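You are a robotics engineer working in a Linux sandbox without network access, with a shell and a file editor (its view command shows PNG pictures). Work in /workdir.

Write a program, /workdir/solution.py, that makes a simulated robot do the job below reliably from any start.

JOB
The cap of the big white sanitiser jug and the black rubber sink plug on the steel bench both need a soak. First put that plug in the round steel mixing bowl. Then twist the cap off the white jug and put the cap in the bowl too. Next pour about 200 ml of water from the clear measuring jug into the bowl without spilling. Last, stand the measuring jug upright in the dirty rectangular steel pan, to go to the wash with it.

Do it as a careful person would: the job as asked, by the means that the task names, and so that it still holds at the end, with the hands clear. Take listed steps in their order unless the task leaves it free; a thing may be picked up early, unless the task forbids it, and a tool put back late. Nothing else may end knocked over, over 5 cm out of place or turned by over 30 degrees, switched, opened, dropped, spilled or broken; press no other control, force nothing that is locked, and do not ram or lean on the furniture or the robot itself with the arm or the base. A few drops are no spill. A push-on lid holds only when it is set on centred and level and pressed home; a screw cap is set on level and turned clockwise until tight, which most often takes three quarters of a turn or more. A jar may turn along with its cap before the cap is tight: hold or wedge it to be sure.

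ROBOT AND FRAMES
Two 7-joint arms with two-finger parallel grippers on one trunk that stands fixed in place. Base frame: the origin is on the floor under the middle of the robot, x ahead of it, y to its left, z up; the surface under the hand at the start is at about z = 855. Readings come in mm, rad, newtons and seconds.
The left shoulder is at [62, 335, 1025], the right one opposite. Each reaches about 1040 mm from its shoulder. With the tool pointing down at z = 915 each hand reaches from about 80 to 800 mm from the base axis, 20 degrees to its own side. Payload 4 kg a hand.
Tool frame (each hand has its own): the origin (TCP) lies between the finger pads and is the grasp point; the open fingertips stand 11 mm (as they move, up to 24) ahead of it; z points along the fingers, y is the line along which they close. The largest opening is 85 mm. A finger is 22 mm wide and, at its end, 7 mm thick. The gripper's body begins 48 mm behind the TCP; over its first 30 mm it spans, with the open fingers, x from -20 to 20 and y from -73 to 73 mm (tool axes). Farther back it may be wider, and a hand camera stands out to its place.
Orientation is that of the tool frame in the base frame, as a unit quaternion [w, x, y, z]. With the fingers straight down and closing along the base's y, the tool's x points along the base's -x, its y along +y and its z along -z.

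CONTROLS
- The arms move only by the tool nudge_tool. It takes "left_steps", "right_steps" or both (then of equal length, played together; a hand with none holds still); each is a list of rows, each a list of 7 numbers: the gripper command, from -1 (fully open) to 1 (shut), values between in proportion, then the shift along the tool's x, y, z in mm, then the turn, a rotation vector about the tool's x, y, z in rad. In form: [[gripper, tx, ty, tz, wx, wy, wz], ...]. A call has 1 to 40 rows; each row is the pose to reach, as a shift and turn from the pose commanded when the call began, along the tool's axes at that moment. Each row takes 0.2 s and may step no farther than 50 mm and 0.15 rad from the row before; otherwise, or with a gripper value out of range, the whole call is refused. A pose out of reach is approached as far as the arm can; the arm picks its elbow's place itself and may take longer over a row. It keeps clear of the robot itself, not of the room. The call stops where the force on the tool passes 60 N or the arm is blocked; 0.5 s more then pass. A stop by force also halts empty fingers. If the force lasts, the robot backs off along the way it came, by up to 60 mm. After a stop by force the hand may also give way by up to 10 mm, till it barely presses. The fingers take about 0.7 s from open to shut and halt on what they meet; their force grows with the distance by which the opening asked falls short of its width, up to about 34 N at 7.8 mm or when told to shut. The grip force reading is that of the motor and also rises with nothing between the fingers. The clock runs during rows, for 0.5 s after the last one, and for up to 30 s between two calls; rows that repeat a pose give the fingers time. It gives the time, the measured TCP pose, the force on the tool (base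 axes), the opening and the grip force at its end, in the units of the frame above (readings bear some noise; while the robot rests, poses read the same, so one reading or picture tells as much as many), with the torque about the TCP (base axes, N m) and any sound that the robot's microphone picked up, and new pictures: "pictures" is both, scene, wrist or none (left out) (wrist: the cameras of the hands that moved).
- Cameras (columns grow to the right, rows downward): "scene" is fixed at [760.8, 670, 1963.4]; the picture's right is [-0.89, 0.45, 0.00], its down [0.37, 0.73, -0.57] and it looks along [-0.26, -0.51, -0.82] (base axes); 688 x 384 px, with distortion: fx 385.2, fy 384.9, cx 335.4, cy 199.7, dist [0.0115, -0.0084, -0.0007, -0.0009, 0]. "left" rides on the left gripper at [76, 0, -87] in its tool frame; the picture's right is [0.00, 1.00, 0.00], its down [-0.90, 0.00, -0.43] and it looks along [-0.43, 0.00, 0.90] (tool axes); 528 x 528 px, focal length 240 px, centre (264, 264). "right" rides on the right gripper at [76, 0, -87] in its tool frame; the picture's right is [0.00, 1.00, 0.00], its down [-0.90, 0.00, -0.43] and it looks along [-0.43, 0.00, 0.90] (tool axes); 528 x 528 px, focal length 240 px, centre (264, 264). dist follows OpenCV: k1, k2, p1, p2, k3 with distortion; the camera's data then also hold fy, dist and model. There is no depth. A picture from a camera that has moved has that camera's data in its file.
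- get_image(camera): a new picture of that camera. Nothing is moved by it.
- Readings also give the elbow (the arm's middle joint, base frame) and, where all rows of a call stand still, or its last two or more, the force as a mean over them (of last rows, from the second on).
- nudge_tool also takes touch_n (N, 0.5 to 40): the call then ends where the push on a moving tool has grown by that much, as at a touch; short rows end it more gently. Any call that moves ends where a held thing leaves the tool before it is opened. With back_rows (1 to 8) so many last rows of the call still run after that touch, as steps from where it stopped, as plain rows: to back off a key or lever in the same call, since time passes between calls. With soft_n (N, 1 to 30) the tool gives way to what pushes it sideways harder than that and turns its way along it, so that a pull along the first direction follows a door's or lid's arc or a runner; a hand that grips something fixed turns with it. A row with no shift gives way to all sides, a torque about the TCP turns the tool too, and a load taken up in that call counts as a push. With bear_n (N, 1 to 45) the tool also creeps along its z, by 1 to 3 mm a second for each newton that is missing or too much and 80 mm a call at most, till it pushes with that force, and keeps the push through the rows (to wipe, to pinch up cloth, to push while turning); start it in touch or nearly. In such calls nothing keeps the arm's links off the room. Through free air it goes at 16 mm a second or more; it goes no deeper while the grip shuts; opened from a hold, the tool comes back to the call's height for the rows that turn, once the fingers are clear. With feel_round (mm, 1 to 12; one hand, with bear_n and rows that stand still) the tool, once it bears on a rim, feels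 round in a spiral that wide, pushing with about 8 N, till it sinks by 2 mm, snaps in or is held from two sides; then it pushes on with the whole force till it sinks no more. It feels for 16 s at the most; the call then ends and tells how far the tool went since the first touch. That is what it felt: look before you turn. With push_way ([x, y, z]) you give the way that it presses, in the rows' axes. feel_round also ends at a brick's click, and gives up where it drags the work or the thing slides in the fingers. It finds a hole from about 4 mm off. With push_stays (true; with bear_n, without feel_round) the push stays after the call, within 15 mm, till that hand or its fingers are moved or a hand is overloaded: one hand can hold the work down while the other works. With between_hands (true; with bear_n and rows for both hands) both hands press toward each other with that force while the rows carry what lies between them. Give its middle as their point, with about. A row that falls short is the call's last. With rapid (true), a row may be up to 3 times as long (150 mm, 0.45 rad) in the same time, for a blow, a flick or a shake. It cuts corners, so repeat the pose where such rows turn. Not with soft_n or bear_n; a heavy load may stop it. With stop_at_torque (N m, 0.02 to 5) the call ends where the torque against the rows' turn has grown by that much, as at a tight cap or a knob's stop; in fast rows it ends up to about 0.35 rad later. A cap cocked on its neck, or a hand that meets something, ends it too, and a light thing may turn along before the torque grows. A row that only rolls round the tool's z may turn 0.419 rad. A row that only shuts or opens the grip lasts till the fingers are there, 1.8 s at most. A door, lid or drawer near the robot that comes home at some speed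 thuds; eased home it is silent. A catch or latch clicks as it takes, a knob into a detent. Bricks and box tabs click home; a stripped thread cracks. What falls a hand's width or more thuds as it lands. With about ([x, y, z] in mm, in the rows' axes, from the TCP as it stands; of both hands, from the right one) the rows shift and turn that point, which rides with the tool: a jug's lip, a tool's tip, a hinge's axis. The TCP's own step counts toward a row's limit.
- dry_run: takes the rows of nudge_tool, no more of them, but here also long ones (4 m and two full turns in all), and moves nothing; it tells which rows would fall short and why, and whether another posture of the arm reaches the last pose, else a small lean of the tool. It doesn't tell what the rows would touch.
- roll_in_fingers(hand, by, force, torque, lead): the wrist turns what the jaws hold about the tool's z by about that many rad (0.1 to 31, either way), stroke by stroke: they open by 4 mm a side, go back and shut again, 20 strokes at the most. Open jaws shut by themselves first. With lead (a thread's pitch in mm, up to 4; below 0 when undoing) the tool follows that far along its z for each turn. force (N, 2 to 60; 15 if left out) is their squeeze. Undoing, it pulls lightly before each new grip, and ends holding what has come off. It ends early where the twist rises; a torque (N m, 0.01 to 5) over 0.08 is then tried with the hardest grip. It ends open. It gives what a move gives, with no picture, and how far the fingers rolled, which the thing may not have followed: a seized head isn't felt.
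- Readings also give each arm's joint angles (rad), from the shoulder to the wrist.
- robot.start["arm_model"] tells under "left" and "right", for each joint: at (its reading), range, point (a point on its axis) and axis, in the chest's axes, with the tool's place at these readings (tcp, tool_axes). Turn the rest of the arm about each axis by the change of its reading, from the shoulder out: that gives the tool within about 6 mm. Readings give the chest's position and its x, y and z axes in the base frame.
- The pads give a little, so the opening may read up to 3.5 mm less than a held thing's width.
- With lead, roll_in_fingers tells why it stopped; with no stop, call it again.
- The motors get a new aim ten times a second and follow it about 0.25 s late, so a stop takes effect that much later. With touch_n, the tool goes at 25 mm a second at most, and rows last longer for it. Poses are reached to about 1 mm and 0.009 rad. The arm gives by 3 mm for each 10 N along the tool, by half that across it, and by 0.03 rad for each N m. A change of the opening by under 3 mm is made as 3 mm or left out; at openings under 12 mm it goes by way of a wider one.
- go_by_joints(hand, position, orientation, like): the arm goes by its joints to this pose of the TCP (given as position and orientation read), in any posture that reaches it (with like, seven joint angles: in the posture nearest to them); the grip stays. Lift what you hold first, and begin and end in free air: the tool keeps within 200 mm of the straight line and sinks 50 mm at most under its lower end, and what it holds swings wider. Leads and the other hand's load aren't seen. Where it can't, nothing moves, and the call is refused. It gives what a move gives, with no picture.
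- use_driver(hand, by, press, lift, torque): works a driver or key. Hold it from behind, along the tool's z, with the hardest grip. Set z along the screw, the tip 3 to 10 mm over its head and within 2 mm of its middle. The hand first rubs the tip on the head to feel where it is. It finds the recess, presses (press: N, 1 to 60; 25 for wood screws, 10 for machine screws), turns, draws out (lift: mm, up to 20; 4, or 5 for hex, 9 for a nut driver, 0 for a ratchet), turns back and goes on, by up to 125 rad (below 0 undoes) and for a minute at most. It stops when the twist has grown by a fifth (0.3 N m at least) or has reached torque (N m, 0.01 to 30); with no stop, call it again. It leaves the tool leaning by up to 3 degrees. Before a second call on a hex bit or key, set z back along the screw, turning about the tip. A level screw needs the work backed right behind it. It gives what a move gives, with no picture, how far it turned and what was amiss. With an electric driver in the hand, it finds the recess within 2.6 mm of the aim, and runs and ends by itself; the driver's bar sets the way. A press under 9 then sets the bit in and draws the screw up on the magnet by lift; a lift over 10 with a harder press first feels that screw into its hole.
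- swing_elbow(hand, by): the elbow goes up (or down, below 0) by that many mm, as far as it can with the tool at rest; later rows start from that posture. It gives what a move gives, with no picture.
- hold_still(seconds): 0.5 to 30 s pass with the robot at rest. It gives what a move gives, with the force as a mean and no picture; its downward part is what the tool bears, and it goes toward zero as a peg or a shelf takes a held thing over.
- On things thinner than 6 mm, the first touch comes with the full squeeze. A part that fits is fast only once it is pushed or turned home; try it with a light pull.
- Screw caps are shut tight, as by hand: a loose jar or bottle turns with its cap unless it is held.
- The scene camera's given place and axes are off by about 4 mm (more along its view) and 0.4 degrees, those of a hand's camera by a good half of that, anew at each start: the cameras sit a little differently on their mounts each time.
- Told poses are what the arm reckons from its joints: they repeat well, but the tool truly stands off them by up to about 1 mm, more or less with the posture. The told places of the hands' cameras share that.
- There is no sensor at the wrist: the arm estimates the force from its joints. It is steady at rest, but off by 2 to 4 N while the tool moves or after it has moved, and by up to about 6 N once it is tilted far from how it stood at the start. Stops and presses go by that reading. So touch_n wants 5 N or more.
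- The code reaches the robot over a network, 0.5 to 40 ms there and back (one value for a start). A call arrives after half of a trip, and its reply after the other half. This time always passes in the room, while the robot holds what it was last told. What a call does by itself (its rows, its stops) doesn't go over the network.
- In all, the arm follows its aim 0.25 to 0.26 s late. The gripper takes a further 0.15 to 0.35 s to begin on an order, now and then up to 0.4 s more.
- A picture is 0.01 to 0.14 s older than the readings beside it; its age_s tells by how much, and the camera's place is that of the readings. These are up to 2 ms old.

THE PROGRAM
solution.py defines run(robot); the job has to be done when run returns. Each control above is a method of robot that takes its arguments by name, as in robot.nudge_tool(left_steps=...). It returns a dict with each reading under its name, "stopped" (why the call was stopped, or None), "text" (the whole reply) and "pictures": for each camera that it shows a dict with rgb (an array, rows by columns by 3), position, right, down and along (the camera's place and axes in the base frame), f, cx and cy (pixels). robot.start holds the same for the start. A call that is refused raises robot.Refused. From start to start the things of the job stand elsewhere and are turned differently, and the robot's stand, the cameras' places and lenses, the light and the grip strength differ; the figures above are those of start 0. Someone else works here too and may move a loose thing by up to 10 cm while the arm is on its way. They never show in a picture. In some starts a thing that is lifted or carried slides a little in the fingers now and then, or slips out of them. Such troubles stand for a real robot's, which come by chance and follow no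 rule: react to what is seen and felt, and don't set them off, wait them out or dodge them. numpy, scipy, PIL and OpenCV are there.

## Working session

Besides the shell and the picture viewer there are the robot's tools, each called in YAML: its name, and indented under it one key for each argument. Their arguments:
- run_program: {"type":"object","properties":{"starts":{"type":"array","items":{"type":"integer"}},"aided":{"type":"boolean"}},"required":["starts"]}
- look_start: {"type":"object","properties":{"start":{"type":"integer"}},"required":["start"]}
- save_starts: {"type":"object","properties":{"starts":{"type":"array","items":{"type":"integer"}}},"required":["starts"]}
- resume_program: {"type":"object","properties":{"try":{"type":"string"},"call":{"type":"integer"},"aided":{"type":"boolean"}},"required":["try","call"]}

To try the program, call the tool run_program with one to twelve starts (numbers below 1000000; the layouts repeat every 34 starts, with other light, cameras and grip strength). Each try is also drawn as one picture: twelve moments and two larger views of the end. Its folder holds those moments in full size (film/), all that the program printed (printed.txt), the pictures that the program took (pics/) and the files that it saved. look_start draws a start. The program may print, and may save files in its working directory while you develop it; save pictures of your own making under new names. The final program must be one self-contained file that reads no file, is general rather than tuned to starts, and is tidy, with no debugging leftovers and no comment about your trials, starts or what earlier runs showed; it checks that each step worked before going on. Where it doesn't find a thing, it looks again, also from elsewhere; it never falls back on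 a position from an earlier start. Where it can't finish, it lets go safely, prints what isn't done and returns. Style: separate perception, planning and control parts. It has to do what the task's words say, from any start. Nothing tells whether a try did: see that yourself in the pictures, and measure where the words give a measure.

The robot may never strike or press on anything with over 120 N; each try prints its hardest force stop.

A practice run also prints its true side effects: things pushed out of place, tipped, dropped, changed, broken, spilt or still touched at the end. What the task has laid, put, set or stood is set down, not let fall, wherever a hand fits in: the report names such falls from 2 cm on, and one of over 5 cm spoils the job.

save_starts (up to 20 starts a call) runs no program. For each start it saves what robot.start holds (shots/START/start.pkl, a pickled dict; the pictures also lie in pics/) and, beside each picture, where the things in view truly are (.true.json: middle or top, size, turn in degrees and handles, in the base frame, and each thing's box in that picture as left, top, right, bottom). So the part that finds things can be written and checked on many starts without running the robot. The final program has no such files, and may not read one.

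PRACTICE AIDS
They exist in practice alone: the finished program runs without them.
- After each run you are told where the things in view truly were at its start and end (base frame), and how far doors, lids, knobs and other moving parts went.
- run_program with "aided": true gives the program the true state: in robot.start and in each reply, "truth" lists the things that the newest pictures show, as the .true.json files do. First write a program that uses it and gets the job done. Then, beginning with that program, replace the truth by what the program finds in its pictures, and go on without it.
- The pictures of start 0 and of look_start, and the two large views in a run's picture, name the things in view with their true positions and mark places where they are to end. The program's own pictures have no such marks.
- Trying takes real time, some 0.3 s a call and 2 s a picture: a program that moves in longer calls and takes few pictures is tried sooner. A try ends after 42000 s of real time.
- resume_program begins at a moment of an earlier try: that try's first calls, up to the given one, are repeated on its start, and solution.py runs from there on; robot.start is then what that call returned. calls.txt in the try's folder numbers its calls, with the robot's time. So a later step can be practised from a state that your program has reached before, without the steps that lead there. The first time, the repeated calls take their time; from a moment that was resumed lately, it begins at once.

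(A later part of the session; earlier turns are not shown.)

```bash
cd /workdir; cat src/build.sh; cat src/a_head.py src/b1_view.py
```

```text
#!/bin/bash
# build.sh [dev tails...] -> solution.py
cd /workdir/src
python - "$@" <<'P'
import sys
parts=['a_head','b1_view','b2_find','b3_jug','c_plan','c2_pour','d_control','e_job']+sys.argv[1:]
open('../solution.py','w').write('\n\n\n'.join(open(p+'.py').read().strip('\n') for p in parts)+'\n')
P
cd ..; python -c "import solution"
"""Put the sink plug and the sanitiser jug's cap in the mixing bowl, pour 200 ml of water
on them and stand the measuring jug in the dirty pan.

The left hand does the plug and the cap, the right hand the measuring jug.
Units are mm, rad, N and ml, in the robot's base frame, unless a name says otherwise.
"""
import copy
from dataclasses import dataclass

import cv2
import numpy as np
from scipy.spatial.transform import Rotation

# ======================================================================================
# The robot and the things of the job
# ======================================================================================

UP = np.array([0.0, 0.0, 1.0])
SHOULDER = {"left": np.array([62.0, 335.0, 1025.0]), "right": np.array([62.0, -335.0, 1025.0])}
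UPPER_ARM, FOREARM, WRIST_TO_TCP = 420.8, 314.3, 309.5
FULL_OPENING = 85.0
CAMERA_IN_TOOL = np.array([76.0, 0.0, -87.0])
CAMERA_PITCH = np.arctan2(0.43, 0.90)

BENCH = 855.0
PLUG_RADIUS, KNOB_WIDTH = 53.0, 24.0
BOWL_RADIUS, BOWL_HEIGHT, BOWL_FLOOR = 129.0, 125.0, 4.0
SANITISER_RADIUS, SANITISER_HEIGHT, SANITISER_WEIGHT = 75.0, 296.0, 13.0
CAP_RADIUS, CAP_HEIGHT = 22.0, 16.0
JUG_HEIGHT, JUG_RIM_RADIUS, JUG_FOOT_RADIUS, JUG_HANDLE = 145.0, 60.0, 49.8, 100.0
PAN_HEIGHT, PAN_FLOOR = 100.0, 4.0

# The measuring jug's own axes: x points to its handle and z up its middle, from its foot.
# It is pinched from above, one finger inside its wall and one outside its handle.
JUG_LIP = np.array([-71.0, 0.0, JUG_HEIGHT])
JUG_GRIP, JUG_GRIP_WIDTH = np.array([77.0, 0.0, 116.0]), 49.0

POUR_ML = 200.0


class Failure(Exception):
    """A step cannot be finished."""


class Slipped(Failure):
    """A carried thing has left the fingers."""


@dataclass
class Thing:
    """Where a thing stands: the foot of its axis, and the heading of its handle or long side."""
    foot: np.ndarray
    yaw: float = 0.0
    score: float = 0.0

    def at(self, height):
        return self.foot + height * UP


@dataclass
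class Pose:
    """A pose of the TCP; the columns of `axes` are the tool's x, y and z."""
    point: np.ndarray
    axes: np.ndarray

    def shifted(self, by):
        return Pose(self.point + by, self.axes)

    def at_height(self, z):
        return self.shifted((z - self.point[2]) * UP)

    def wrist(self):
        return self.point - WRIST_TO_TCP * self.axes[:, 2]


@dataclass
class HeldJug:
    """The measuring jug's place in the tool frame: its foot, and its own axes as columns."""
    foot: np.ndarray
    axes: np.ndarray

    def pose_for(self, own_point, place, axes):
        """The tool pose that turns the jug to `axes` and has one of its points at `place`."""
        tool = axes @ self.axes.T
        return Pose(place - axes @ own_point - tool @ self.foot, tool)

    def upright(self, foot, yaw):
        return self.pose_for(np.zeros(3), foot, turned(yaw * UP))

    def in_base(self, points, tool):
        return tool.point + (self.foot + points @ self.axes.T) @ tool.axes.T

    def yaw(self, tool):
        return azimuth(tool.axes @ self.axes[:, 0])

    def standing(self, tool):
        return Thing(np.append((tool.point + tool.axes @ self.foot)[:2], BENCH), self.yaw(tool))

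    def tilt(self, tool):
        """How far the jug is tipped toward its spout."""
        axes = tool.axes @ self.axes
        return np.arctan2(axes[2, 0], axes[2, 2])


def heading(angle):
    return np.array([np.cos(angle), np.sin(angle), 0.0])


def azimuth(vector):
    return np.arctan2(vector[1], vector[0])


def flat_distance(a, b):
    return np.hypot(a[0] - b[0], a[1] - b[1])


def wrap(angle):
    return (angle + np.pi) % (2 * np.pi) - np.pi


def unit(vector):
    return vector / np.linalg.norm(vector, axis=-1, keepdims=True)


def turned(rotation_vector):
    return Rotation.from_rotvec(rotation_vector).as_matrix()


def turn_of(matrix):
    return Rotation.from_matrix(matrix).as_rotvec()


# ======================================================================================
# Perception: pictures and outlines
# ======================================================================================

COARSE, FINE = 2.2, 1.2


class View:
    """A hand camera's picture, with its geometry, its edges and the part that the gripper hides."""

    def __init__(self, picture, tool, opening, camera_shift=(0.0, 0.0, 0.0)):
        self.rgb = np.asarray(picture["rgb"], np.float32)
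        self.eye = picture["position"] + tool.axes @ camera_shift
        self.axes = np.array([picture["right"], picture["down"], picture["along"]], float)
        self.focal = np.array([picture["f"], picture.get("fy", picture["f"])])
        self.centre = np.array([picture["cx"], picture["cy"]]) - 0.5
        self.tool = tool
        self.open = np.pad(np.ones(np.subtract(self.rgb.shape[:2], 2), bool), 1)
        self.hide_gripper(opening)
        self.smooth = cv2.GaussianBlur(self.rgb, (0, 0), 0.8)
        gradient = np.dstack([cv2.Sobel(self.smooth, cv2.CV_32F, 1, 0), cv2.Sobel(self.smooth, cv2.CV_32F, 0, 1)]) / 8
        across, down = gradient[..., :3], gradient[..., 3:]
        energy = (gradient ** 2).sum(axis=2)
        doubled = np.dstack([(across ** 2 - down ** 2).sum(axis=2), 2 * (across * down).sum(axis=2)])
        doubled /= (energy + 2 * np.median(energy[self.open]) + 2)[..., None]
        self.grain = {blur: cv2.GaussianBlur(doubled, (0, 0), blur) for blur in (COARSE, FINE)}
        self.usual_light = np.median(self.smooth[self.open])
        red, green, blue = np.moveaxis(self.smooth, 2, 0)
        self.tint = (((green + blue) / 2 - red) / (self.smooth.mean(axis=2) + 10))[..., None]

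    def project(self, points):
        local = (points - self.eye) @ self.axes.T
        return self.centre + self.focal * local[..., :2] / np.maximum(local[..., 2:], 1.0)

    def hide(self, points):
        """Leave out the pixels that the hull of these points covers."""
        hull = cv2.convexHull(np.clip(self.project(points), -5000, 5000).round().astype(np.int32))
        self.open = cv2.fillConvexPoly(self.open.astype(np.uint8), hull, 0).astype(bool)

    def hide_gripper(self, opening):
        half, tip = opening / 2, 26 - 12 * (opening / FULL_OPENING) ** 2
        finger = [(13, half - 2, tip), (13, half + 10, tip), (13, half - 2, tip - 42), (13, half + 12, tip - 42)]
        links = [(14, half - 2, tip - 42), (14, half + 27, tip - 42), (21, half - 2, tip - 56), (14, 75, -58),
                 (21, 10, -75), (14, 80, -75)]
        body = [(20, 0, -51), (20, 22, -51), (36, 0, -72), (36, 42, -72), (36, 0, -82), (36, 42, -82)]
        for part in (finger, links, body):
            for side in (1, -1):
                corners = np.array([(sign * x, side * y, z) for x, y, z in part for sign in (1, -1)])
                self.hide(self.tool.point + corners @ self.tool.axes.T)

    def sample(self, image, pixels):
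        """An image's values at the pixels, and whether these show the room."""
        columns, rows = np.moveaxis(np.clip(pixels, 0, np.array(self.open.shape[::-1]) - 1.001), -1, 0)
        left, top = columns.astype(int), rows.astype(int)
        u, v = (columns - left)[..., None], (rows - top)[..., None]
        values = ((1 - v) * ((1 - u) * image[top, left] + u * image[top, left + 1])
                  + v * ((1 - u) * image[top + 1, left] + u * image[top + 1, left + 1]))
        return values, self.open[top, left] & self.open[top + 1, left + 1]

    def colours(self, points):
        return self.sample(self.smooth, self.project(points))

    def edges(self, outline, blur):
        """How well an edge in the picture runs along each piece of an outline, and which pieces are seen."""
        ends = self.project(outline)
        along = ends[..., 1, :] - ends[..., 0, :]
        doubled = np.stack([along[..., 1] ** 2 - along[..., 0] ** 2, -2 * along[..., 0] * along[..., 1]], axis=-1)
        grain, seen = self.sample(self.grain[blur], ends.mean(axis=-2))
        return (grain * doubled).sum(axis=-1) / ((along ** 2).sum(axis=-1) + 1e-9), seen

    def tint_step(self, outline):
        """How much bluer it is just inside each piece of an anticlockwise outline seen from above."""
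        ends = self.project(outline)
        inward = 1.3 * unit((ends[..., 1, :] - ends[..., 0, :])[..., ::-1] * [1, -1] + 1e-9)
        inside, seen = self.sample(self.tint, ends.mean(axis=-2) + inward)
        outside, also_seen = self.sample(self.tint, ends.mean(axis=-2) - inward)
        return np.tanh((inside - outside)[..., 0] / 0.05), seen & also_seen


def pieces(points):
    """An outline: the short pieces between a curve's points."""
    return np.stack([points[:-1], points[1:]], axis=1)


def ring(radius, height, count=48, start=0.0, end=2 * np.pi):
    angles = np.linspace(start, end, count + 1)
    return np.column_stack([radius * np.cos(angles), radius * np.sin(angles), np.full(count + 1, height)])


def line(start, end, count):
    return pieces(np.linspace(start, end, count + 1))


def mean_of_seen(samples):
    """The mean of (values, seen) pairs over their last axis, drawn toward 0 where little is seen."""
    values, seen = (np.concatenate(part, axis=-1) for part in zip(*samples))
    return (values * seen).sum(axis=-1) / (0.9 * seen.sum(axis=-1) + 0.1 * seen.shape[-1])


def match(views, outline, blur):
    return mean_of_seen([view.edges(outline, blur) for view in views])


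def placed(points, places):
    """A thing's own points in the base frame, for each place (x, y, z, yaw)."""
    places = np.reshape(places, (-1, 4) + (1,) * (points.ndim - 1))
    x, y, z, yaw = (places[:, i] for i in range(4))
    cos, sin = np.cos(yaw), np.sin(yaw)
    return np.stack([x + cos * points[..., 0] - sin * points[..., 1],
                     y + sin * points[..., 0] + cos * points[..., 1], z + points[..., 2]], axis=-1)
```

```bash
cd /workdir; cat src/b2_find.py src/b3_jug.py
```

```text
# ======================================================================================
# Perception: finding the things
# ======================================================================================

WORK_AREA = ((310.0, 780.0), (-680.0, 790.0))


def rectangle(half_length, half_width, height, corner=25.0):
    sides = [([-half_length + corner, sign * half_width, height], [half_length - corner, sign * half_width, height])
             for sign in (1, -1)]
    sides += [([sign * half_length, -half_width + corner, height], [sign * half_length, half_width - corner, height])
              for sign in (1, -1)]
    return np.vstack([line(*side, 6) for side in sides])


def jug_rim(count):
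    """The measuring jug's rim, drawn out into the spout on the side opposite the handle."""
    points = ring(1.0, JUG_HEIGHT - 1.5, count)
    spout = np.exp(-(np.degrees(wrap(np.arctan2(points[:, 1], points[:, 0]) - np.pi)) / 19.0) ** 2)
    points[:, :2] *= (58.9 + 11.5 * spout)[:, None]
    points[:, 2] += 1.5 * spout
    return points


def open_finger(side):
    """The outline of a fully open finger's end as its own camera sees it, in the tool's axes."""
    inner, outer, near, far, tip = side * FULL_OPENING / 2, side * (FULL_OPENING / 2 + 7), 10.0, -12.0, 9.5
    corners = [(near, outer, tip - 10), (near, outer, tip), (near, inner, tip), (far, inner, tip), (far, inner, tip - 37)]
    return np.vstack([line(start, end, count) for start, end, count in zip(corners, corners[1:], (4, 8, 8, 12))])


OPEN_FINGERS = np.vstack([open_finger(1), open_finger(-1)])
PLUG_EDGE = pieces(ring(PLUG_RADIUS - 0.5, 3.0, 32))
PLUG_FACE = np.stack([ring(radius, 6.0, 16)[:-1] for radius in (32.0, 39.0, 46.0)])
PLUG_SURROUND = ring(PLUG_RADIUS + 7, 0.0, 16)[:-1]
BOWL_EDGE = pieces(ring(BOWL_RADIUS - 3, BOWL_HEIGHT - 4))
SANITISER_EDGE = pieces(ring(SANITISER_RADIUS, 174.0, 32))
SANITISER_TOP = np.vstack([ring(55.0, 185.0, 8)[:-1], ring(25.0, 230.0, 4)[:-1]])
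SANITISER_HANDLE = np.vstack([line([38, side, 244], [62, side, 241], 4) for side in (9, -9)])
SANITISER_HANDLE_TOP = np.linspace([38.0, 0.0, 253.0], [64.0, 0.0, 249.0], 5)
CAP_EDGE = pieces(ring(CAP_RADIUS, SANITISER_HEIGHT - 1.5, 24))
NECK_EDGE = pieces(ring(16.8, SANITISER_HEIGHT - 4, 24))
LOOSE_CAP_EDGE = pieces(ring(CAP_RADIUS, CAP_HEIGHT - 2, 24))
LOOSE_CAP_FACE = np.vstack([ring(radius, CAP_HEIGHT, 8)[:-1] for radius in (6.0, 14.0)])
PAN_EDGE = np.vstack([rectangle(147.0, 117.0, PAN_HEIGHT), rectangle(162.0, 132.0, PAN_HEIGHT)])
PAN_MOUTH = np.array([[x, y, PAN_HEIGHT] for x in (-125, -60, 0, 60, 125) for y in (-95, 0, 95)], float)
JUG_ROUND_EDGE = np.vstack([pieces(ring(JUG_RIM_RADIUS - 1.5, JUG_HEIGHT - 1.5, 32)),
                            pieces(ring(50.5, 42.0, 16)), pieces(ring(50.0, 9.0, 16))])
WATER_AND_SURROUND = np.stack([ring(radius, 42.0, 12)[:-1] for radius in (40.0, 60.0)])
JUG_RIM_EDGE = pieces(jug_rim(72))
JUG_HANDLE_EDGE = np.vstack([line(start, end, count) for side in (9, -9) for start, end, count in (
    ([62, side, 136], [80, side, 133], 4), ([94, side, 105], [94, side, 45], 4))])


def brightness(colours):
    return colours.mean(axis=-1)


def saturation(colours):
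    return np.ptp(colours, axis=-1) / (colours.max(axis=-1) + 10)


def lying(points, places, radius, lean):
    """A round, flat thing's points at each place, with its edge on the side of the yaw raised by a lean."""
    return placed(points @ turned([0.0, -lean, 0.0]).T + radius * np.sin(lean) * UP, places)


def at_any_lean(merit, leans):
    return lambda views, places, blur: np.max([merit(views, places, blur, lean) for lean in leans], axis=0)


def plug_merit(views, places, blur, lean=0.0):
    """A round edge with even, dark rubber inside it."""
    rubber = []
    for view in views:
        face, face_seen = view.colours(lying(PLUG_FACE, places, PLUG_RADIUS, lean))
        surround, seen = view.colours(lying(PLUG_SURROUND, places, PLUG_RADIUS, lean))
        light, outside = brightness(face).max(axis=1), brightness(surround)
        dark = np.clip(4 * (outside - light) / (outside + light + 1), -1, 1)
        even = np.clip(1.3 - 3 * np.ptp(brightness(face), axis=1) / (light + 10), 0, 1)
        grey = np.clip(2 - 5 * saturation(face).max(axis=1), 0, 1)
        rubber.append((dark * even * grey, seen & face_seen.all(axis=1)))
    return 0.7 * match(views, lying(PLUG_EDGE, places, PLUG_RADIUS, lean), blur) + 0.3 * mean_of_seen(rubber)


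def bowl_merit(views, places, blur):
    return match(views, placed(BOWL_EDGE, places), blur)


def sanitiser_merit(views, places, blur):
    """The round edges of the shoulder and of the cap or the open neck, with white between them."""
    white = []
    for view in views:
        colours, seen = view.colours(placed(SANITISER_TOP, places))
        ratio = colours.min(axis=-1) / view.usual_light
        white.append((np.clip(4 * (ratio - 1), 0, 1), seen))
    edges = [match(views, placed(np.vstack([SANITISER_EDGE, top]), places), blur) for top in (CAP_EDGE, NECK_EDGE)]
    return np.maximum(*edges) * (0.5 + 0.5 * mean_of_seen(white))


def loose_cap_merit(views, places, blur, lean=0.0):
    """The cap by itself: a small round edge, pale and even inside."""
    white = []
    for view in views:
        face, seen = view.colours(lying(LOOSE_CAP_FACE, places, CAP_RADIUS, lean))
        light = brightness(face).mean(axis=1, keepdims=True)
        pale = np.clip(2.5 * light / view.usual_light - 1.25, 0, 1)
        grey = np.clip(2 - 8 * saturation(face).mean(axis=1, keepdims=True), 0, 1)
        even = np.clip(1.25 - 6 * brightness(face).std(axis=1, keepdims=True) / (light + 10), 0.5, 1)
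        white.append((pale * grey * even, seen.all(axis=1, keepdims=True)))
    return match(views, lying(LOOSE_CAP_EDGE, places, CAP_RADIUS, lean), blur) * (0.4 + 0.6 * mean_of_seen(white))


def pan_merit(views, places, blur):
    """A rectangular rim round a brown inside."""
    brown = []
    for view in views:
        colours, seen = view.colours(placed(PAN_MOUTH, places))
        brown.append((np.clip(4 * (colours[..., 0] - colours[..., 2]) / (colours[..., 0] + 10), 0, 1), seen))
    return match(views, placed(PAN_EDGE, places), blur) * (0.4 + 0.6 * mean_of_seen(brown))


def round_jug_merit(views, places, blur):
    """The measuring jug whichever way it is turned: round edges, with bluish water inside."""
    water = []
    for view in views:
        tints, seen = view.sample(view.tint, view.project(placed(WATER_AND_SURROUND, places)))
        water.append((np.tanh((tints[:, 0, :, 0] - tints[:, 1, :, 0]) / 0.03), seen.all(axis=1)))
    return match(views, placed(JUG_ROUND_EDGE, places), blur) * (0.6 + 0.4 * mean_of_seen(water))


def jug_merit(views, places, blur):
    return match(views, placed(np.vstack([JUG_RIM_EDGE, JUG_HANDLE_EDGE]), places), blur)


def grid(*axes):
    return np.stack(np.meshgrid(*axes, indexing="ij"), axis=-1).reshape(-1, len(axes))


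def climb(merit, start, steps, rounds=5):
    """The nearby best of a function of rows of numbers, by steps that halve; and its value."""
    best, moves = np.array(start, float), grid(*([0.0, -step, step] if step else [0.0] for step in steps))
    for _ in range(rounds):
        for _ in range(6):
            values = merit(best + moves)
            best = best + moves[values.argmax()]
            if values.argmax() == 0:
                break
        moves = moves / 2
    return best, values.max()


def search(views, merit, places, turn):
    """The best of many places (x, y, z, yaw), refined; its yaw by steps of `turn`, its height from two views on."""
    values = np.concatenate([merit(views, part, COARSE) for part in np.array_split(places, len(places) // 3000 + 1)])
    found = []
    for _ in range(4):
        start = places[values.argmax()]
        values[(np.hypot(*(places[:, :2] - start[:2]).T) < 15) & (np.abs(wrap(places[:, 3] - start[3])) < 0.3)] = -1
        near, _ = climb(lambda rows: merit(views, rows, COARSE), start, (3.0, 3.0, 0, turn), 2)
        found.append(climb(lambda rows: merit(views, rows, FINE) - 0.01 * np.maximum(abs(rows[:, 2] - start[2]) - 6, 0),
                           near, (1.5, 1.5, 1.5 * (len(views) > 1), turn / 3), 4))
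    place, score = max(found, key=lambda pair: pair[1])
    return Thing(np.append(place[:2], places[0, 2]), place[3], score)


@dataclass
class Finder:
    """How a thing is looked for: its merit, the least that counts as seen, and the yaws that differ."""
    merit: object
    least: float
    step: float
    yaws: tuple = (0.0,)

    def best(self, views, near=None, reach=120.0, z=BENCH, keep_off=()):
        """The likeliest place, near a point or on the whole bench, off the circles (middle, radius) given."""
        if near is None:
            spans = [np.arange(low, high, self.step) for low, high in WORK_AREA]
        else:
            step = min(self.step, max(reach / 20, self.step / 2))
            spans = [middle + step * np.arange(-(reach // step), reach // step + 1) for middle in near[:2]]
        places = grid(*spans, [z], self.yaws)
        for middle, radius in keep_off:
            places = places[np.hypot(*(places[:, :2] - middle[:2]).T) > radius]
        return search(views, self.merit, places, (self.yaws[-1] - self.yaws[0]) / len(self.yaws) / 2)

    def find(self, views, *where, **options):
        thing = self.best(views, *where, **options)
        return thing if thing.score >= self.least else None


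FINDERS = {
    "bowl": Finder(bowl_merit, 0.45, 7.0),
    "sanitiser": Finder(sanitiser_merit, 0.30, 6.0),
    "pan": Finder(pan_merit, 0.38, 14.0, tuple(np.radians(np.arange(0, 180, 10)))),
    "plug": Finder(plug_merit, 0.52, 7.0),
    "jug": Finder(round_jug_merit, 0.24, 6.0),
    "cap": Finder(loose_cap_merit, 0.40, 4.0),
}
EIGHT_WAYS = tuple(np.radians(np.arange(0, 360, 45)))
IN_BOWL = {"plug": Finder(at_any_lean(plug_merit, (0.0, 0.22, 0.44)), 0.52, 8.0, EIGHT_WAYS),
           "cap": Finder(at_any_lean(loose_cap_merit, (0.0, 0.35, 0.7)), 0.64, 4.0, EIGHT_WAYS)}
TURNED_JUG = Finder(jug_merit, 0.36, 6.0, tuple(np.radians(np.arange(0, 360, 5))))
BULK = {"bowl": np.vstack([ring(BOWL_RADIUS + 4, BOWL_HEIGHT, 24), ring(95.0, 30.0, 12)]),
        "sanitiser": np.vstack([ring(SANITISER_RADIUS + 3, height, 16) for height in (0.0, 200.0)]
                               + [ring(CAP_RADIUS + 3, SANITISER_HEIGHT, 8)])}


def without_bulk(views, things):
    """The views with the bowl and the sanitiser jug left out, for the sake of what stands behind them."""
    views = [copy.copy(view) for view in views]
    for name in BULK.keys() & things.keys():
        for view in views:
            view.hide(things[name].foot + BULK[name])
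    return views


def sanitiser_yaw(views, foot):
    """The heading of the sanitiser jug's handle, told from its shadow by its lit top; None where it doesn't show."""
    places = grid(*foot[:, None], np.radians(np.arange(0, 360, 2)))
    lit = []
    for view in views:
        colours, seen = view.colours(placed(SANITISER_HANDLE_TOP, places))
        light = brightness(colours)
        lit.append((np.minimum(light / (np.percentile(light, 75) + 1), 1), seen))
    values = match(views, placed(SANITISER_HANDLE, places), COARSE) * mean_of_seen(lit) ** 3
    return places[values.argmax(), 3] if values.max() > 0.15 else None


def cap_is_on(views, foot):
    capped, uncapped = (match(views, placed(top, np.append(foot, 0.0)), COARSE)[0] for top in (CAP_EDGE, NECK_EDGE))
    return uncapped < max(capped, 0.3)


def camera_shift(views):
    """How far the camera sits off its told place, in the tool's axes, going by the outline of the open fingers."""
    def merit(shifts, blur):
        return np.mean([view.edges(view.tool.point + (OPEN_FINGERS - shifts[:, None, None]) @ view.tool.axes.T, blur)[0]
                        for view in views], axis=(0, 2))

    shifts = grid(*[np.arange(-9.0, 9.1, 1.5)] * 3)
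    shift, score = climb(lambda rows: merit(rows, FINE), shifts[merit(shifts, COARSE).argmax()], (0.5, 0.5, 0.5))
    return shift if score > 0.4 else np.zeros(3)


def without_camera_offset(views, sightings):
    """A place from its sightings at several rolls of the hand, and how far they disagree.

    The camera's offset on its mount turns with the hand, so it can be told from the place.
    """
    design = np.vstack([np.hstack([np.eye(2), view.tool.axes[:2, :2]]) for view in views])
    seen = np.concatenate([thing.foot[:2] for thing in sightings])
    solution = np.linalg.lstsq(design, seen, rcond=None)[0]
    misfit = max(np.abs(design @ solution - seen).max(), np.linalg.norm(solution[2:]) - 7)
    return np.append(solution[:2], BENCH), misfit
# ======================================================================================
# Perception: the water, and the measuring jug in the hand
# ======================================================================================

WATER_EDGE = pieces(ring(1.0, 0.0, 72))
ROUNDED_WATER_EDGE = 2.0
FINGERTIP_ON_WALL = np.array([54.0, 0.0, 96.0])
GRIPPED_CLEARLY, CARRIED_CLEARLY = 0.36, 0.28


def inner_radius(height):
    return 47.7 + 0.068 * height


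def water_merit(views, discs):
    """How clearly the water's bluish top shows as each level disc (x, y, z, radius)."""
    edges = discs[:, None, None, :3] + discs[:, 3, None, None, None] * WATER_EDGE
    return mean_of_seen([view.tint_step(edges) for view in views])


def standing_level(views, jug):
    """The water's height in the standing jug, from views to either side of it, and how clearly it shows."""
    rim, _ = climb(lambda rows: match(views, placed(JUG_RIM_EDGE, rows), FINE), [*jug.foot, jug.yaw], (1, 1, 2, 0.02))
    discs = np.array([[*(rim[:3] + level * UP), inner_radius(level)] for level in np.arange(4.0, 110.0)])
    disc, score = climb(lambda rows: water_merit(views, rows), discs[water_merit(views, discs).argmax()], (1, 1, 1, 0.5))
    return disc[2] - rim[2], score


def held_level(view, held):
    """The water's height in the jug that hangs upright in the hand, and how clearly it shows."""
    def merit(rows):
        middles = held.in_base(rows[:, 2:] * UP, view.tool) + rows * [1, 1, 0]
        discs = np.column_stack([middles, inner_radius(rows[:, 2])])
        return water_merit([view], discs) - 0.02 * (rows[:, :2] ** 2).sum(axis=1)

    rows = grid([0.0], [0.0], np.arange(4.0, 110.0))
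    best, score = climb(merit, rows[merit(rows).argmax()], (0.5, 0.5, 0.5), 4)
    return best[2] + ROUNDED_WATER_EDGE, score


def held_outline(eye):
    """The measuring jug's edges as a camera close above its handle sees them, in the jug's own axes."""
    facing, near_side = azimuth(eye), np.sign(eye[1])
    flare = (JUG_RIM_RADIUS - JUG_FOOT_RADIUS) / JUG_HEIGHT
    half = np.arccos(np.clip((JUG_FOOT_RADIUS + flare * eye[2]) / np.hypot(*eye[:2]), -1, 1))
    walls = [line(*((JUG_FOOT_RADIUS + flare * z) * heading(facing + off) + z * UP for z in (8, 115)), 20)
             for off in (half, -half)]
    foot = ring(JUG_FOOT_RADIUS, -0.5, 20, facing - half, facing + half)
    rim = jug_rim(96)
    across = 0.8 * unit(np.cross(np.gradient(rim, axis=0), rim - eye))
    handle = [line([63, -8 * near_side, 137.6], [84, -8 * near_side, 137.6], 10),
              line([63, 8 * near_side, 129.4], [84, 8 * near_side, 129.4], 10),
              line([88.7, 0, 30], [88.7, 0, 80], 8), line([100.4, 0, 30], [100.4, 0, 66], 8)]
    return np.vstack(walls + handle + [pieces(curve) for curve in (foot, rim + across, rim - across)])


def fit_held_jug(view, held, spread, guesses):
    """The jug's place in the hand that fits the view best, and how well.

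    Changes from `held` are rows of a shift and a turn about the inner fingertip, in the jug's own axes;
    `spread` is their likely size, and the search starts from the best of `guesses`.
    """
    def changed(change):
        turn = turned(change[3:])
        return HeldJug(held.foot + held.axes @ (change[:3] + FINGERTIP_ON_WALL - turn @ FINGERTIP_ON_WALL), held.axes @ turn)

    def moved(outline, changes):
        own = np.einsum("nij,pkj->npki", turned(changes[:, 3:]), outline - FINGERTIP_ON_WALL)
        return held.in_base(own + FINGERTIP_ON_WALL + changes[:, None, None, :3], view.tool)

    def improved(start, blur, step, rounds):
        jug = changed(start)
        outline = held_outline(jug.axes.T @ (view.tool.axes.T @ (view.eye - view.tool.point) - jug.foot))
        outline = outline[view.edges(jug.in_base(outline, view.tool), blur)[1]]
        # Step along the combinations of changes that each shift the outline by about a pixel.
        pixels = view.project(moved(outline, start + np.vstack([np.zeros(6), np.diag(spread) / 100])))
        normals = unit(pixels[0, :, 1] - pixels[0, :, 0])[:, ::-1] * [1, -1]
        shifts = 100 * ((pixels[1:] - pixels[0]).mean(axis=2) * normals).sum(axis=2)
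        weights, directions = np.linalg.eigh(shifts @ shifts.T / len(outline) + 0.5 * np.eye(6))
        basis = (directions / np.sqrt(weights)).T * spread

        def merit(rows):
            changes = start + rows @ basis
            return match([view], moved(outline, changes), blur) - 0.006 * ((changes / spread) ** 2).sum(axis=1)

        best, score = climb(merit, np.zeros(6), [step] * 6, rounds)
        return start + best @ basis, score

    outline = held_outline(held.axes.T @ (view.tool.axes.T @ (view.eye - view.tool.point) - held.foot))
    values = match([view], moved(outline, guesses), COARSE)
    rough, _ = max((improved(guesses[i], COARSE, 1.0, 1) for i in np.argsort(-values)[:3]), key=lambda pair: pair[1])
    change, score = improved(rough, FINE, 0.5, 3)
    return changed(change), score


def see_gripped_jug(view, jug):
    """The standing jug's place in the fingers that are round it, and how well it shows there."""
    side = np.sign(heading(jug.yaw) @ view.tool.axes[:, 1])
    axes = np.array([[0.0, side, 0.0], [side, 0.0, 0.0], [0.0, 0.0, -1.0]])
    offsets = np.arange(-6.0, 6.1, 1.5)
    spread = np.array([4.0, 6.0, 4.0, 0.004, 0.004, 0.03])
    return fit_held_jug(view, HeldJug(-axes @ JUG_GRIP, axes), spread, grid(offsets, offsets, offsets, [0], [0], [0]))


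def see_carried_jug(view, gripped):
    """The jug's place in the hand, where it may have slid and tipped since it was gripped."""
    guesses = grid([0], [0], np.arange(-36.0, 3.0), [0], np.radians(np.arange(-8.0, 8.0, 0.5)), [0])
    return fit_held_jug(view, gripped, np.array([0.7, 2.0, 20.0, 0.02, 0.1, 0.05]), guesses)
```

```bash
cd /workdir; cat src/c_plan.py src/c2_pour.py src/d_control.py
```

```text
# ======================================================================================
# Planning: poses, paths and the pour
# ======================================================================================

REACH, LEAST_REACH = 724.0, 255.0
WRIST_BEND = 1.98
ROLL_RANGE = 2.75
CROWDED_X, BACK_OF_BENCH = 660.0, 770.0
HAND_BALLS = np.array([
    [0, 35, -5, 16], [0, -35, -5, 16], [0, 48, -60, 26], [0, -48, -60, 26], [0, 0, -100, 46],
    [0, 0, -150, 48], [0, 0, -200, 48], [0, 0, -255, 48], [0, 0, -310, 56],
    [74, 0, -100, 32], [62, 0, -140, 36]], float)


def pointing_down(camera_side):
    """Tool axes with the fingers straight down and the camera on the side of that heading."""
    x = heading(camera_side)
    return np.column_stack([x, np.cross(-UP, x), -UP])


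def outward(side, point):
    """The heading from a shoulder to a point."""
    return azimuth(point - SHOULDER[side])


def leaning(toward, angle):
    """The rotation that swings fingers which point down out toward a heading."""
    return turned(angle * np.cross(heading(toward), UP))


def looking_down(eye, camera_side, slant=0.0):
    """The pose that has the hand's camera at `eye`, looking down or `slant` further forward."""
    axes = leaning(camera_side, CAMERA_PITCH + slant) @ pointing_down(camera_side)
    return Pose(eye - axes @ CAMERA_IN_TOOL, axes)


def elbow_for(side, pose):
    """The elbow's place when it is kept on top, or None where the wrist is out of reach."""
    span = pose.wrist() - SHOULDER[side]
    length = np.linalg.norm(span)
    if not LEAST_REACH < length < REACH:
        return None
    along = (UPPER_ARM ** 2 - FOREARM ** 2 + length ** 2) / (2 * length)
    across = unit(UP - span * span[2] / length ** 2)
    return SHOULDER[side] + span * along / length + across * np.sqrt(max(UPPER_ARM ** 2 - along ** 2, 0))


def reachable(side, pose):
    elbow = elbow_for(side, pose)
    return elbow is not None and unit(pose.wrist() - elbow) @ pose.axes[:, 2] > np.cos(WRIST_BEND)


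def within_reach(side, pose):
    """The pose, leaned outward or inward by as little as brings it within the arm's reach."""
    too_near = np.linalg.norm(pose.wrist() - SHOULDER[side]) <= LEAST_REACH
    for angle in np.arange(0.0, 1.0, 0.01) * (-1 if too_near else 1):
        leaned = Pose(pose.point, leaning(outward(side, pose.point), angle) @ pose.axes)
        if reachable(side, leaned):
            return leaned
    return pose


def lean_and_twist(side, pose):
    """Split a pose's axes into a lean from straight down and the camera's side, counted from outward."""
    axis = np.cross(-UP, pose.axes[:, 2])
    lean = axis / max(np.linalg.norm(axis), 1e-9) * np.arccos(np.clip(-pose.axes[2, 2], -1, 1))
    return lean, wrap(azimuth(turned(-lean) @ pose.axes[:, 0]) - outward(side, pose.point))


def straight_path(side, start, goal, roll, step, turn):
    """Poses from start to goal, turning the way round that keeps the last joint, now at `roll`, in range."""
    (lean0, twist0), (lean1, twist1) = lean_and_twist(side, start), lean_and_twist(side, goal)
    change = wrap(twist1 - twist0)
    if abs(roll - change) > ROLL_RANGE and abs(change) > 0.5:
        change = min((change, change - 2 * np.pi * np.sign(change)), key=lambda c: abs(roll - c))
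    side0 = twist0 + outward(side, start.point)
    sweep = change + wrap(outward(side, goal.point) - outward(side, start.point))
    angle = np.hypot(np.linalg.norm(lean1 - lean0), sweep)
    count = int(max(np.linalg.norm(goal.point - start.point) / step, angle / turn)) + 1
    path = []
    for share in np.arange(1, count + 1) / count:
        axes = turned(lean0 + share * (lean1 - lean0)) @ pointing_down(side0 + share * sweep)
        path.append(within_reach(side, Pose(start.point + share * (goal.point - start.point), axes)))
    return path


def gap_to_posts(centres, radii, posts):
    """The least gap between balls and upright cylinders (foot, radius, height)."""
    gap = np.inf
    for foot, radius, height in posts:
        beside = np.linalg.norm(centres[:, :2] - foot[:2], axis=1) - radius
        above = centres[:, 2] - foot[2] - height
        distance = np.where((beside > 0) & (above > 0), np.hypot(beside, above), np.maximum(beside, above))
        gap = min(gap, (distance - radii).min())
    return gap


def clearance(side, pose, posts):
    """The least gap between the hand or the forearm and the posts."""
    pose = within_reach(side, pose)
    centres, radii = pose.point + HAND_BALLS[:, :3] @ pose.axes.T, HAND_BALLS[:, 3]
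    elbow = elbow_for(side, pose)
    if elbow is not None:
        centres = np.vstack([centres, np.linspace(pose.wrist(), elbow, 6)])
        radii = np.append(radii, np.full(6, 48.0))
    return gap_to_posts(centres, radii, posts)


def posts_of(things, leave_out=()):
    """The known things as upright cylinders."""
    shapes = {"sanitiser": [(SANITISER_RADIUS + 2, 262.0), (CAP_RADIUS + 2, SANITISER_HEIGHT)],
              "bowl": [(BOWL_RADIUS, BOWL_HEIGHT)], "jug": [(JUG_HANDLE, JUG_HEIGHT)]}
    return [(things[name].foot, *shape) for name in shapes if name in things and name not in leave_out
            for shape in shapes[name]]


def best_pinch(side, point, posts):
    """The downward pinch at a point that keeps the hand farthest from the things around it."""
    def merit(pose):
        reach_back = max((pose.point + HAND_BALLS[:, :3] @ pose.axes.T)[:, 0] + HAND_BALLS[:, 3])
        gap = min(clearance(side, pose.shifted(rise * UP), posts) for rise in (0, 60, 120, 200))
        twist = abs(lean_and_twist(side, pose)[1])
        return min(gap, 50.0) - 0.5 * max(reach_back - CROWDED_X, 0) - 4 * twist

    twists = np.radians(np.arange(-135, 136, 15))
    return max((Pose(point, pointing_down(outward(side, point) + twist)) for twist in twists), key=merit)
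def jug_pinch(jug, camera_side):
    """The pinch on the measuring jug that has the camera nearest to that side."""
    quarter = np.copysign(np.pi / 2, wrap(camera_side - jug.yaw))
    return Pose(jug.at(JUG_GRIP[2]) + JUG_GRIP[0] * heading(jug.yaw), pointing_down(jug.yaw + quarter))


JUG_INNER_FLOOR, JUG_OVERFLOW_RADIUS = 5.0, 61.2
CARRY_TILT, POUR_RATE = np.radians(38), np.radians(0.5)
LIP_SHORT_OF_MIDDLE, RIM_GAP = 60.0, 14.0
JUG_SKIN = np.vstack([np.linspace(ring(JUG_FOOT_RADIUS, 0.0, 36), ring(JUG_RIM_RADIUS, JUG_HEIGHT, 36), 30).reshape(-1, 3),
                      np.linspace([-57.0, 0.0, 105.0], JUG_LIP, 10)])


def volume_at(level):
    """The water in the upright jug."""
    return np.pi * inner_radius((level + JUG_INNER_FLOOR) / 2) ** 2 * (level - JUG_INNER_FLOOR) / 1000


def volume_kept(tilt):
    """The water that the jug keeps when it is tipped so far."""
    heights = np.arange(JUG_INNER_FLOOR + 0.5, JUG_HEIGHT)
    radii = inner_radius(heights)
    wet = np.clip(((JUG_HEIGHT - heights) / np.tan(tilt) - JUG_OVERFLOW_RADIUS) / radii, -1, 1)
    return (radii ** 2 * (np.arccos(-wet) + wet * np.sqrt(1 - wet ** 2))).sum() / 1000


def tilt_keeping(volume):
    tilts = np.radians(np.arange(89.0, 20.0, -0.5))
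    return np.interp(volume, [volume_kept(tilt) for tilt in tilts], tilts)


def pouring(held, bowl, yaw, tilt):
    """The tool pose with the jug tipped over the bowl, its lip as low as its body's way over the rim allows."""
    axes = turned(yaw * UP) @ turned([0.0, -tilt, 0.0])
    lip = LIP_SHORT_OF_MIDDLE * heading(yaw)
    skin = lip + (JUG_SKIN - JUG_LIP) @ axes.T
    off_rim = np.abs(np.hypot(skin[:, 0], skin[:, 1]) - (BOWL_RADIUS - 3))
    over = np.sqrt(np.maximum((RIM_GAP + 4) ** 2 - off_rim ** 2, 0)) - 4
    height = BOWL_HEIGHT + max((over - skin[:, 2])[off_rim < RIM_GAP + 4].max(), RIM_GAP)
    return held.pose_for(JUG_LIP, bowl.foot + lip + height * UP, axes)


def entry(held, bowl, yaw, steepest):
    """The least tilt at which the arm can bring the jug in over the bowl's rim, and the pose for that."""
    for tilt in np.append(np.arange(CARRY_TILT, steepest, 0.02), steepest):
        pose = pouring(held, bowl, yaw, tilt)
        lowest = held.in_base(JUG_SKIN, pose)[:, 2].min()
        pose = pose.shifted((BENCH + BOWL_HEIGHT + 2 * RIM_GAP - lowest) * UP)
        if reachable("right", pose):
            break
    return tilt, pose


def pouring_yaw(held, bowl, posts):
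    """The handle's heading for the pour: away from the shoulder, as far as the room round the bowl allows."""
    def merit(off):
        yaw = outward("right", bowl.foot) + off
        poses = [pouring(held, bowl, yaw, tilt) for tilt in (0.8, 1.05, 1.4)]
        skin = np.vstack([held.in_base(JUG_SKIN[::7], pose) for pose in poses])
        gap = min([clearance("right", pose, posts) for pose in poses] + [gap_to_posts(skin, 0.0, posts)])
        twist = max(abs(lean_and_twist("right", pose)[1]) for pose in poses)
        out_of_reach = sum(not reachable("right", pose) for pose in poses)
        return (min(gap, 70.0) - 0.7 * max(skin[:, 0].max() - BACK_OF_BENCH, 0) - 10 * abs(off)
                - 200 * max(twist - 2.2, 0) - 100 * out_of_reach)

    return outward("right", bowl.foot) + max(np.radians(np.arange(-50, 51, 5)), key=merit)
# ======================================================================================
# Control: moving, gripping and weighing
# ======================================================================================

MAX_ROWS, MAX_STEP, MAX_TURN = 40, 48.0, 0.145


class Hand:
    """One arm with its gripper."""

    def __init__(self, rig, side):
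        self.rig, self.side = rig, side
        self.grip, self.camera_shift = -1.0, np.zeros(3)
        self.roll_sign = 1.0 if side == "left" else -1.0

    def read(self, name):
        return np.array(self.rig.readings[f"{self.side}_{name}"], float)

    @property
    def pose(self):
        return Pose(self.read("position"), Rotation.from_quat(np.roll(self.read("orientation"), -1)).as_matrix())

    @property
    def roll(self):
        """The last joint's angle, counted about the tool's z."""
        return self.roll_sign * self.read("joint angles")[6]

    def holds(self, width, tolerance):
        return abs(self.read("opening") - width) < tolerance

    def nudge(self, rows, **options):
        steps = [[self.grip, *map(float, row)] for row in rows]
        return self.rig.call("nudge_tool", pictures="none", **{f"{self.side}_steps": steps}, **options)

    def follow(self, path, **options):
        """Go through the poses; False where the robot stopped or fell short."""
        path = list(path)
        while path:
            start, rows = self.pose, [np.zeros(6)]
            while path and len(rows) <= MAX_ROWS:
                row = np.append(start.axes.T @ (path[0].point - start.point), turn_of(start.axes.T @ path[0].axes))
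                if np.linalg.norm(row[3:]) > 2.5:
                    break
                change = row - rows[-1]
                excess = max(np.linalg.norm(change[:3]) / MAX_STEP, np.linalg.norm(change[3:]) / MAX_TURN)
                if excess > 1:
                    rows.append(rows[-1] + change / np.ceil(excess))
                else:
                    rows.append(row)
                    path.pop(0)
            if len(rows) == 1 or self.nudge(rows[1:], **options)["stopped"]:
                return False
            now = self.pose
            if (np.linalg.norm(start.axes.T @ (now.point - start.point) - rows[-1][:3]) > 8
                    or np.linalg.norm(turn_of(now.axes.T @ start.axes @ turned(rows[-1][3:]))) > 0.07):
                return False
        return True

    def move(self, goal, step=40.0, turn=0.13, **options):
        return self.follow(straight_path(self.side, self.pose, goal, self.roll, step, turn), **options)

    def rise(self, z, step=30.0):
        return self.pose.point[2] > z - 3 or self.move(self.pose.at_height(z), step)

    def travel(self, goal, height, step=40.0, turn=0.13):
        """Go to the goal by way of a safe height."""
        if flat_distance(goal.point, self.pose.point) > 25:
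            if not self.rise(height, step):
                return False
            if goal.point[2] < height - 3 and not self.move(goal.at_height(height), step, turn):
                return False
        return self.move(goal, step, turn)

    def lower_to_touch(self, goal, force):
        """Go slowly to the goal, or until the hand meets something; how far above the goal it ends."""
        self.move(goal, step=4.0, touch_n=force)
        return self.pose.point[2] - goal.point[2]

    def set_opening(self, width):
        self.grip = float(np.clip(1 - 2 * width / FULL_OPENING, -1, 1))
        self.nudge([np.zeros(6)])

    def twist(self, angle, rate=0.4, **options):
        """Roll about the tool's z by `rate` a row."""
        count = int(abs(angle) / rate) + 1
        return self.nudge([[0, 0, 0, 0, 0, angle * (i + 1) / count] for i in range(count)], **options)

    def go_by_joints(self, pose, like):
        x, y, z, w = Rotation.from_matrix(pose.axes).as_quat()
        self.rig.call("go_by_joints", hand=self.side, position=pose.point.tolist(),
                      orientation=[float(w), float(x), float(y), float(z)], like=list(like))

    def load(self):
        """The weight that hangs on the tool."""
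        self.rig.call("hold_still", seconds=0.5)
        return -self.read("mean force")[2]

    def look(self):
        """A picture by the hand's camera, once the arm has come to rest."""
        self.rig.call("hold_still", seconds=0.5)
        picture = self.rig.robot.get_image(camera=self.side)["pictures"][self.side]
        return View(picture, self.pose, self.read("opening"), self.camera_shift)


class Rig:
    """The robot with its latest readings."""

    def __init__(self, robot):
        self.robot, self.readings = robot, dict(robot.start)
        self.left, self.right = Hand(self, "left"), Hand(self, "right")

    def call(self, control, **arguments):
        reply = getattr(self.robot, control)(**arguments)
        self.readings.update(reply)
        return reply
```

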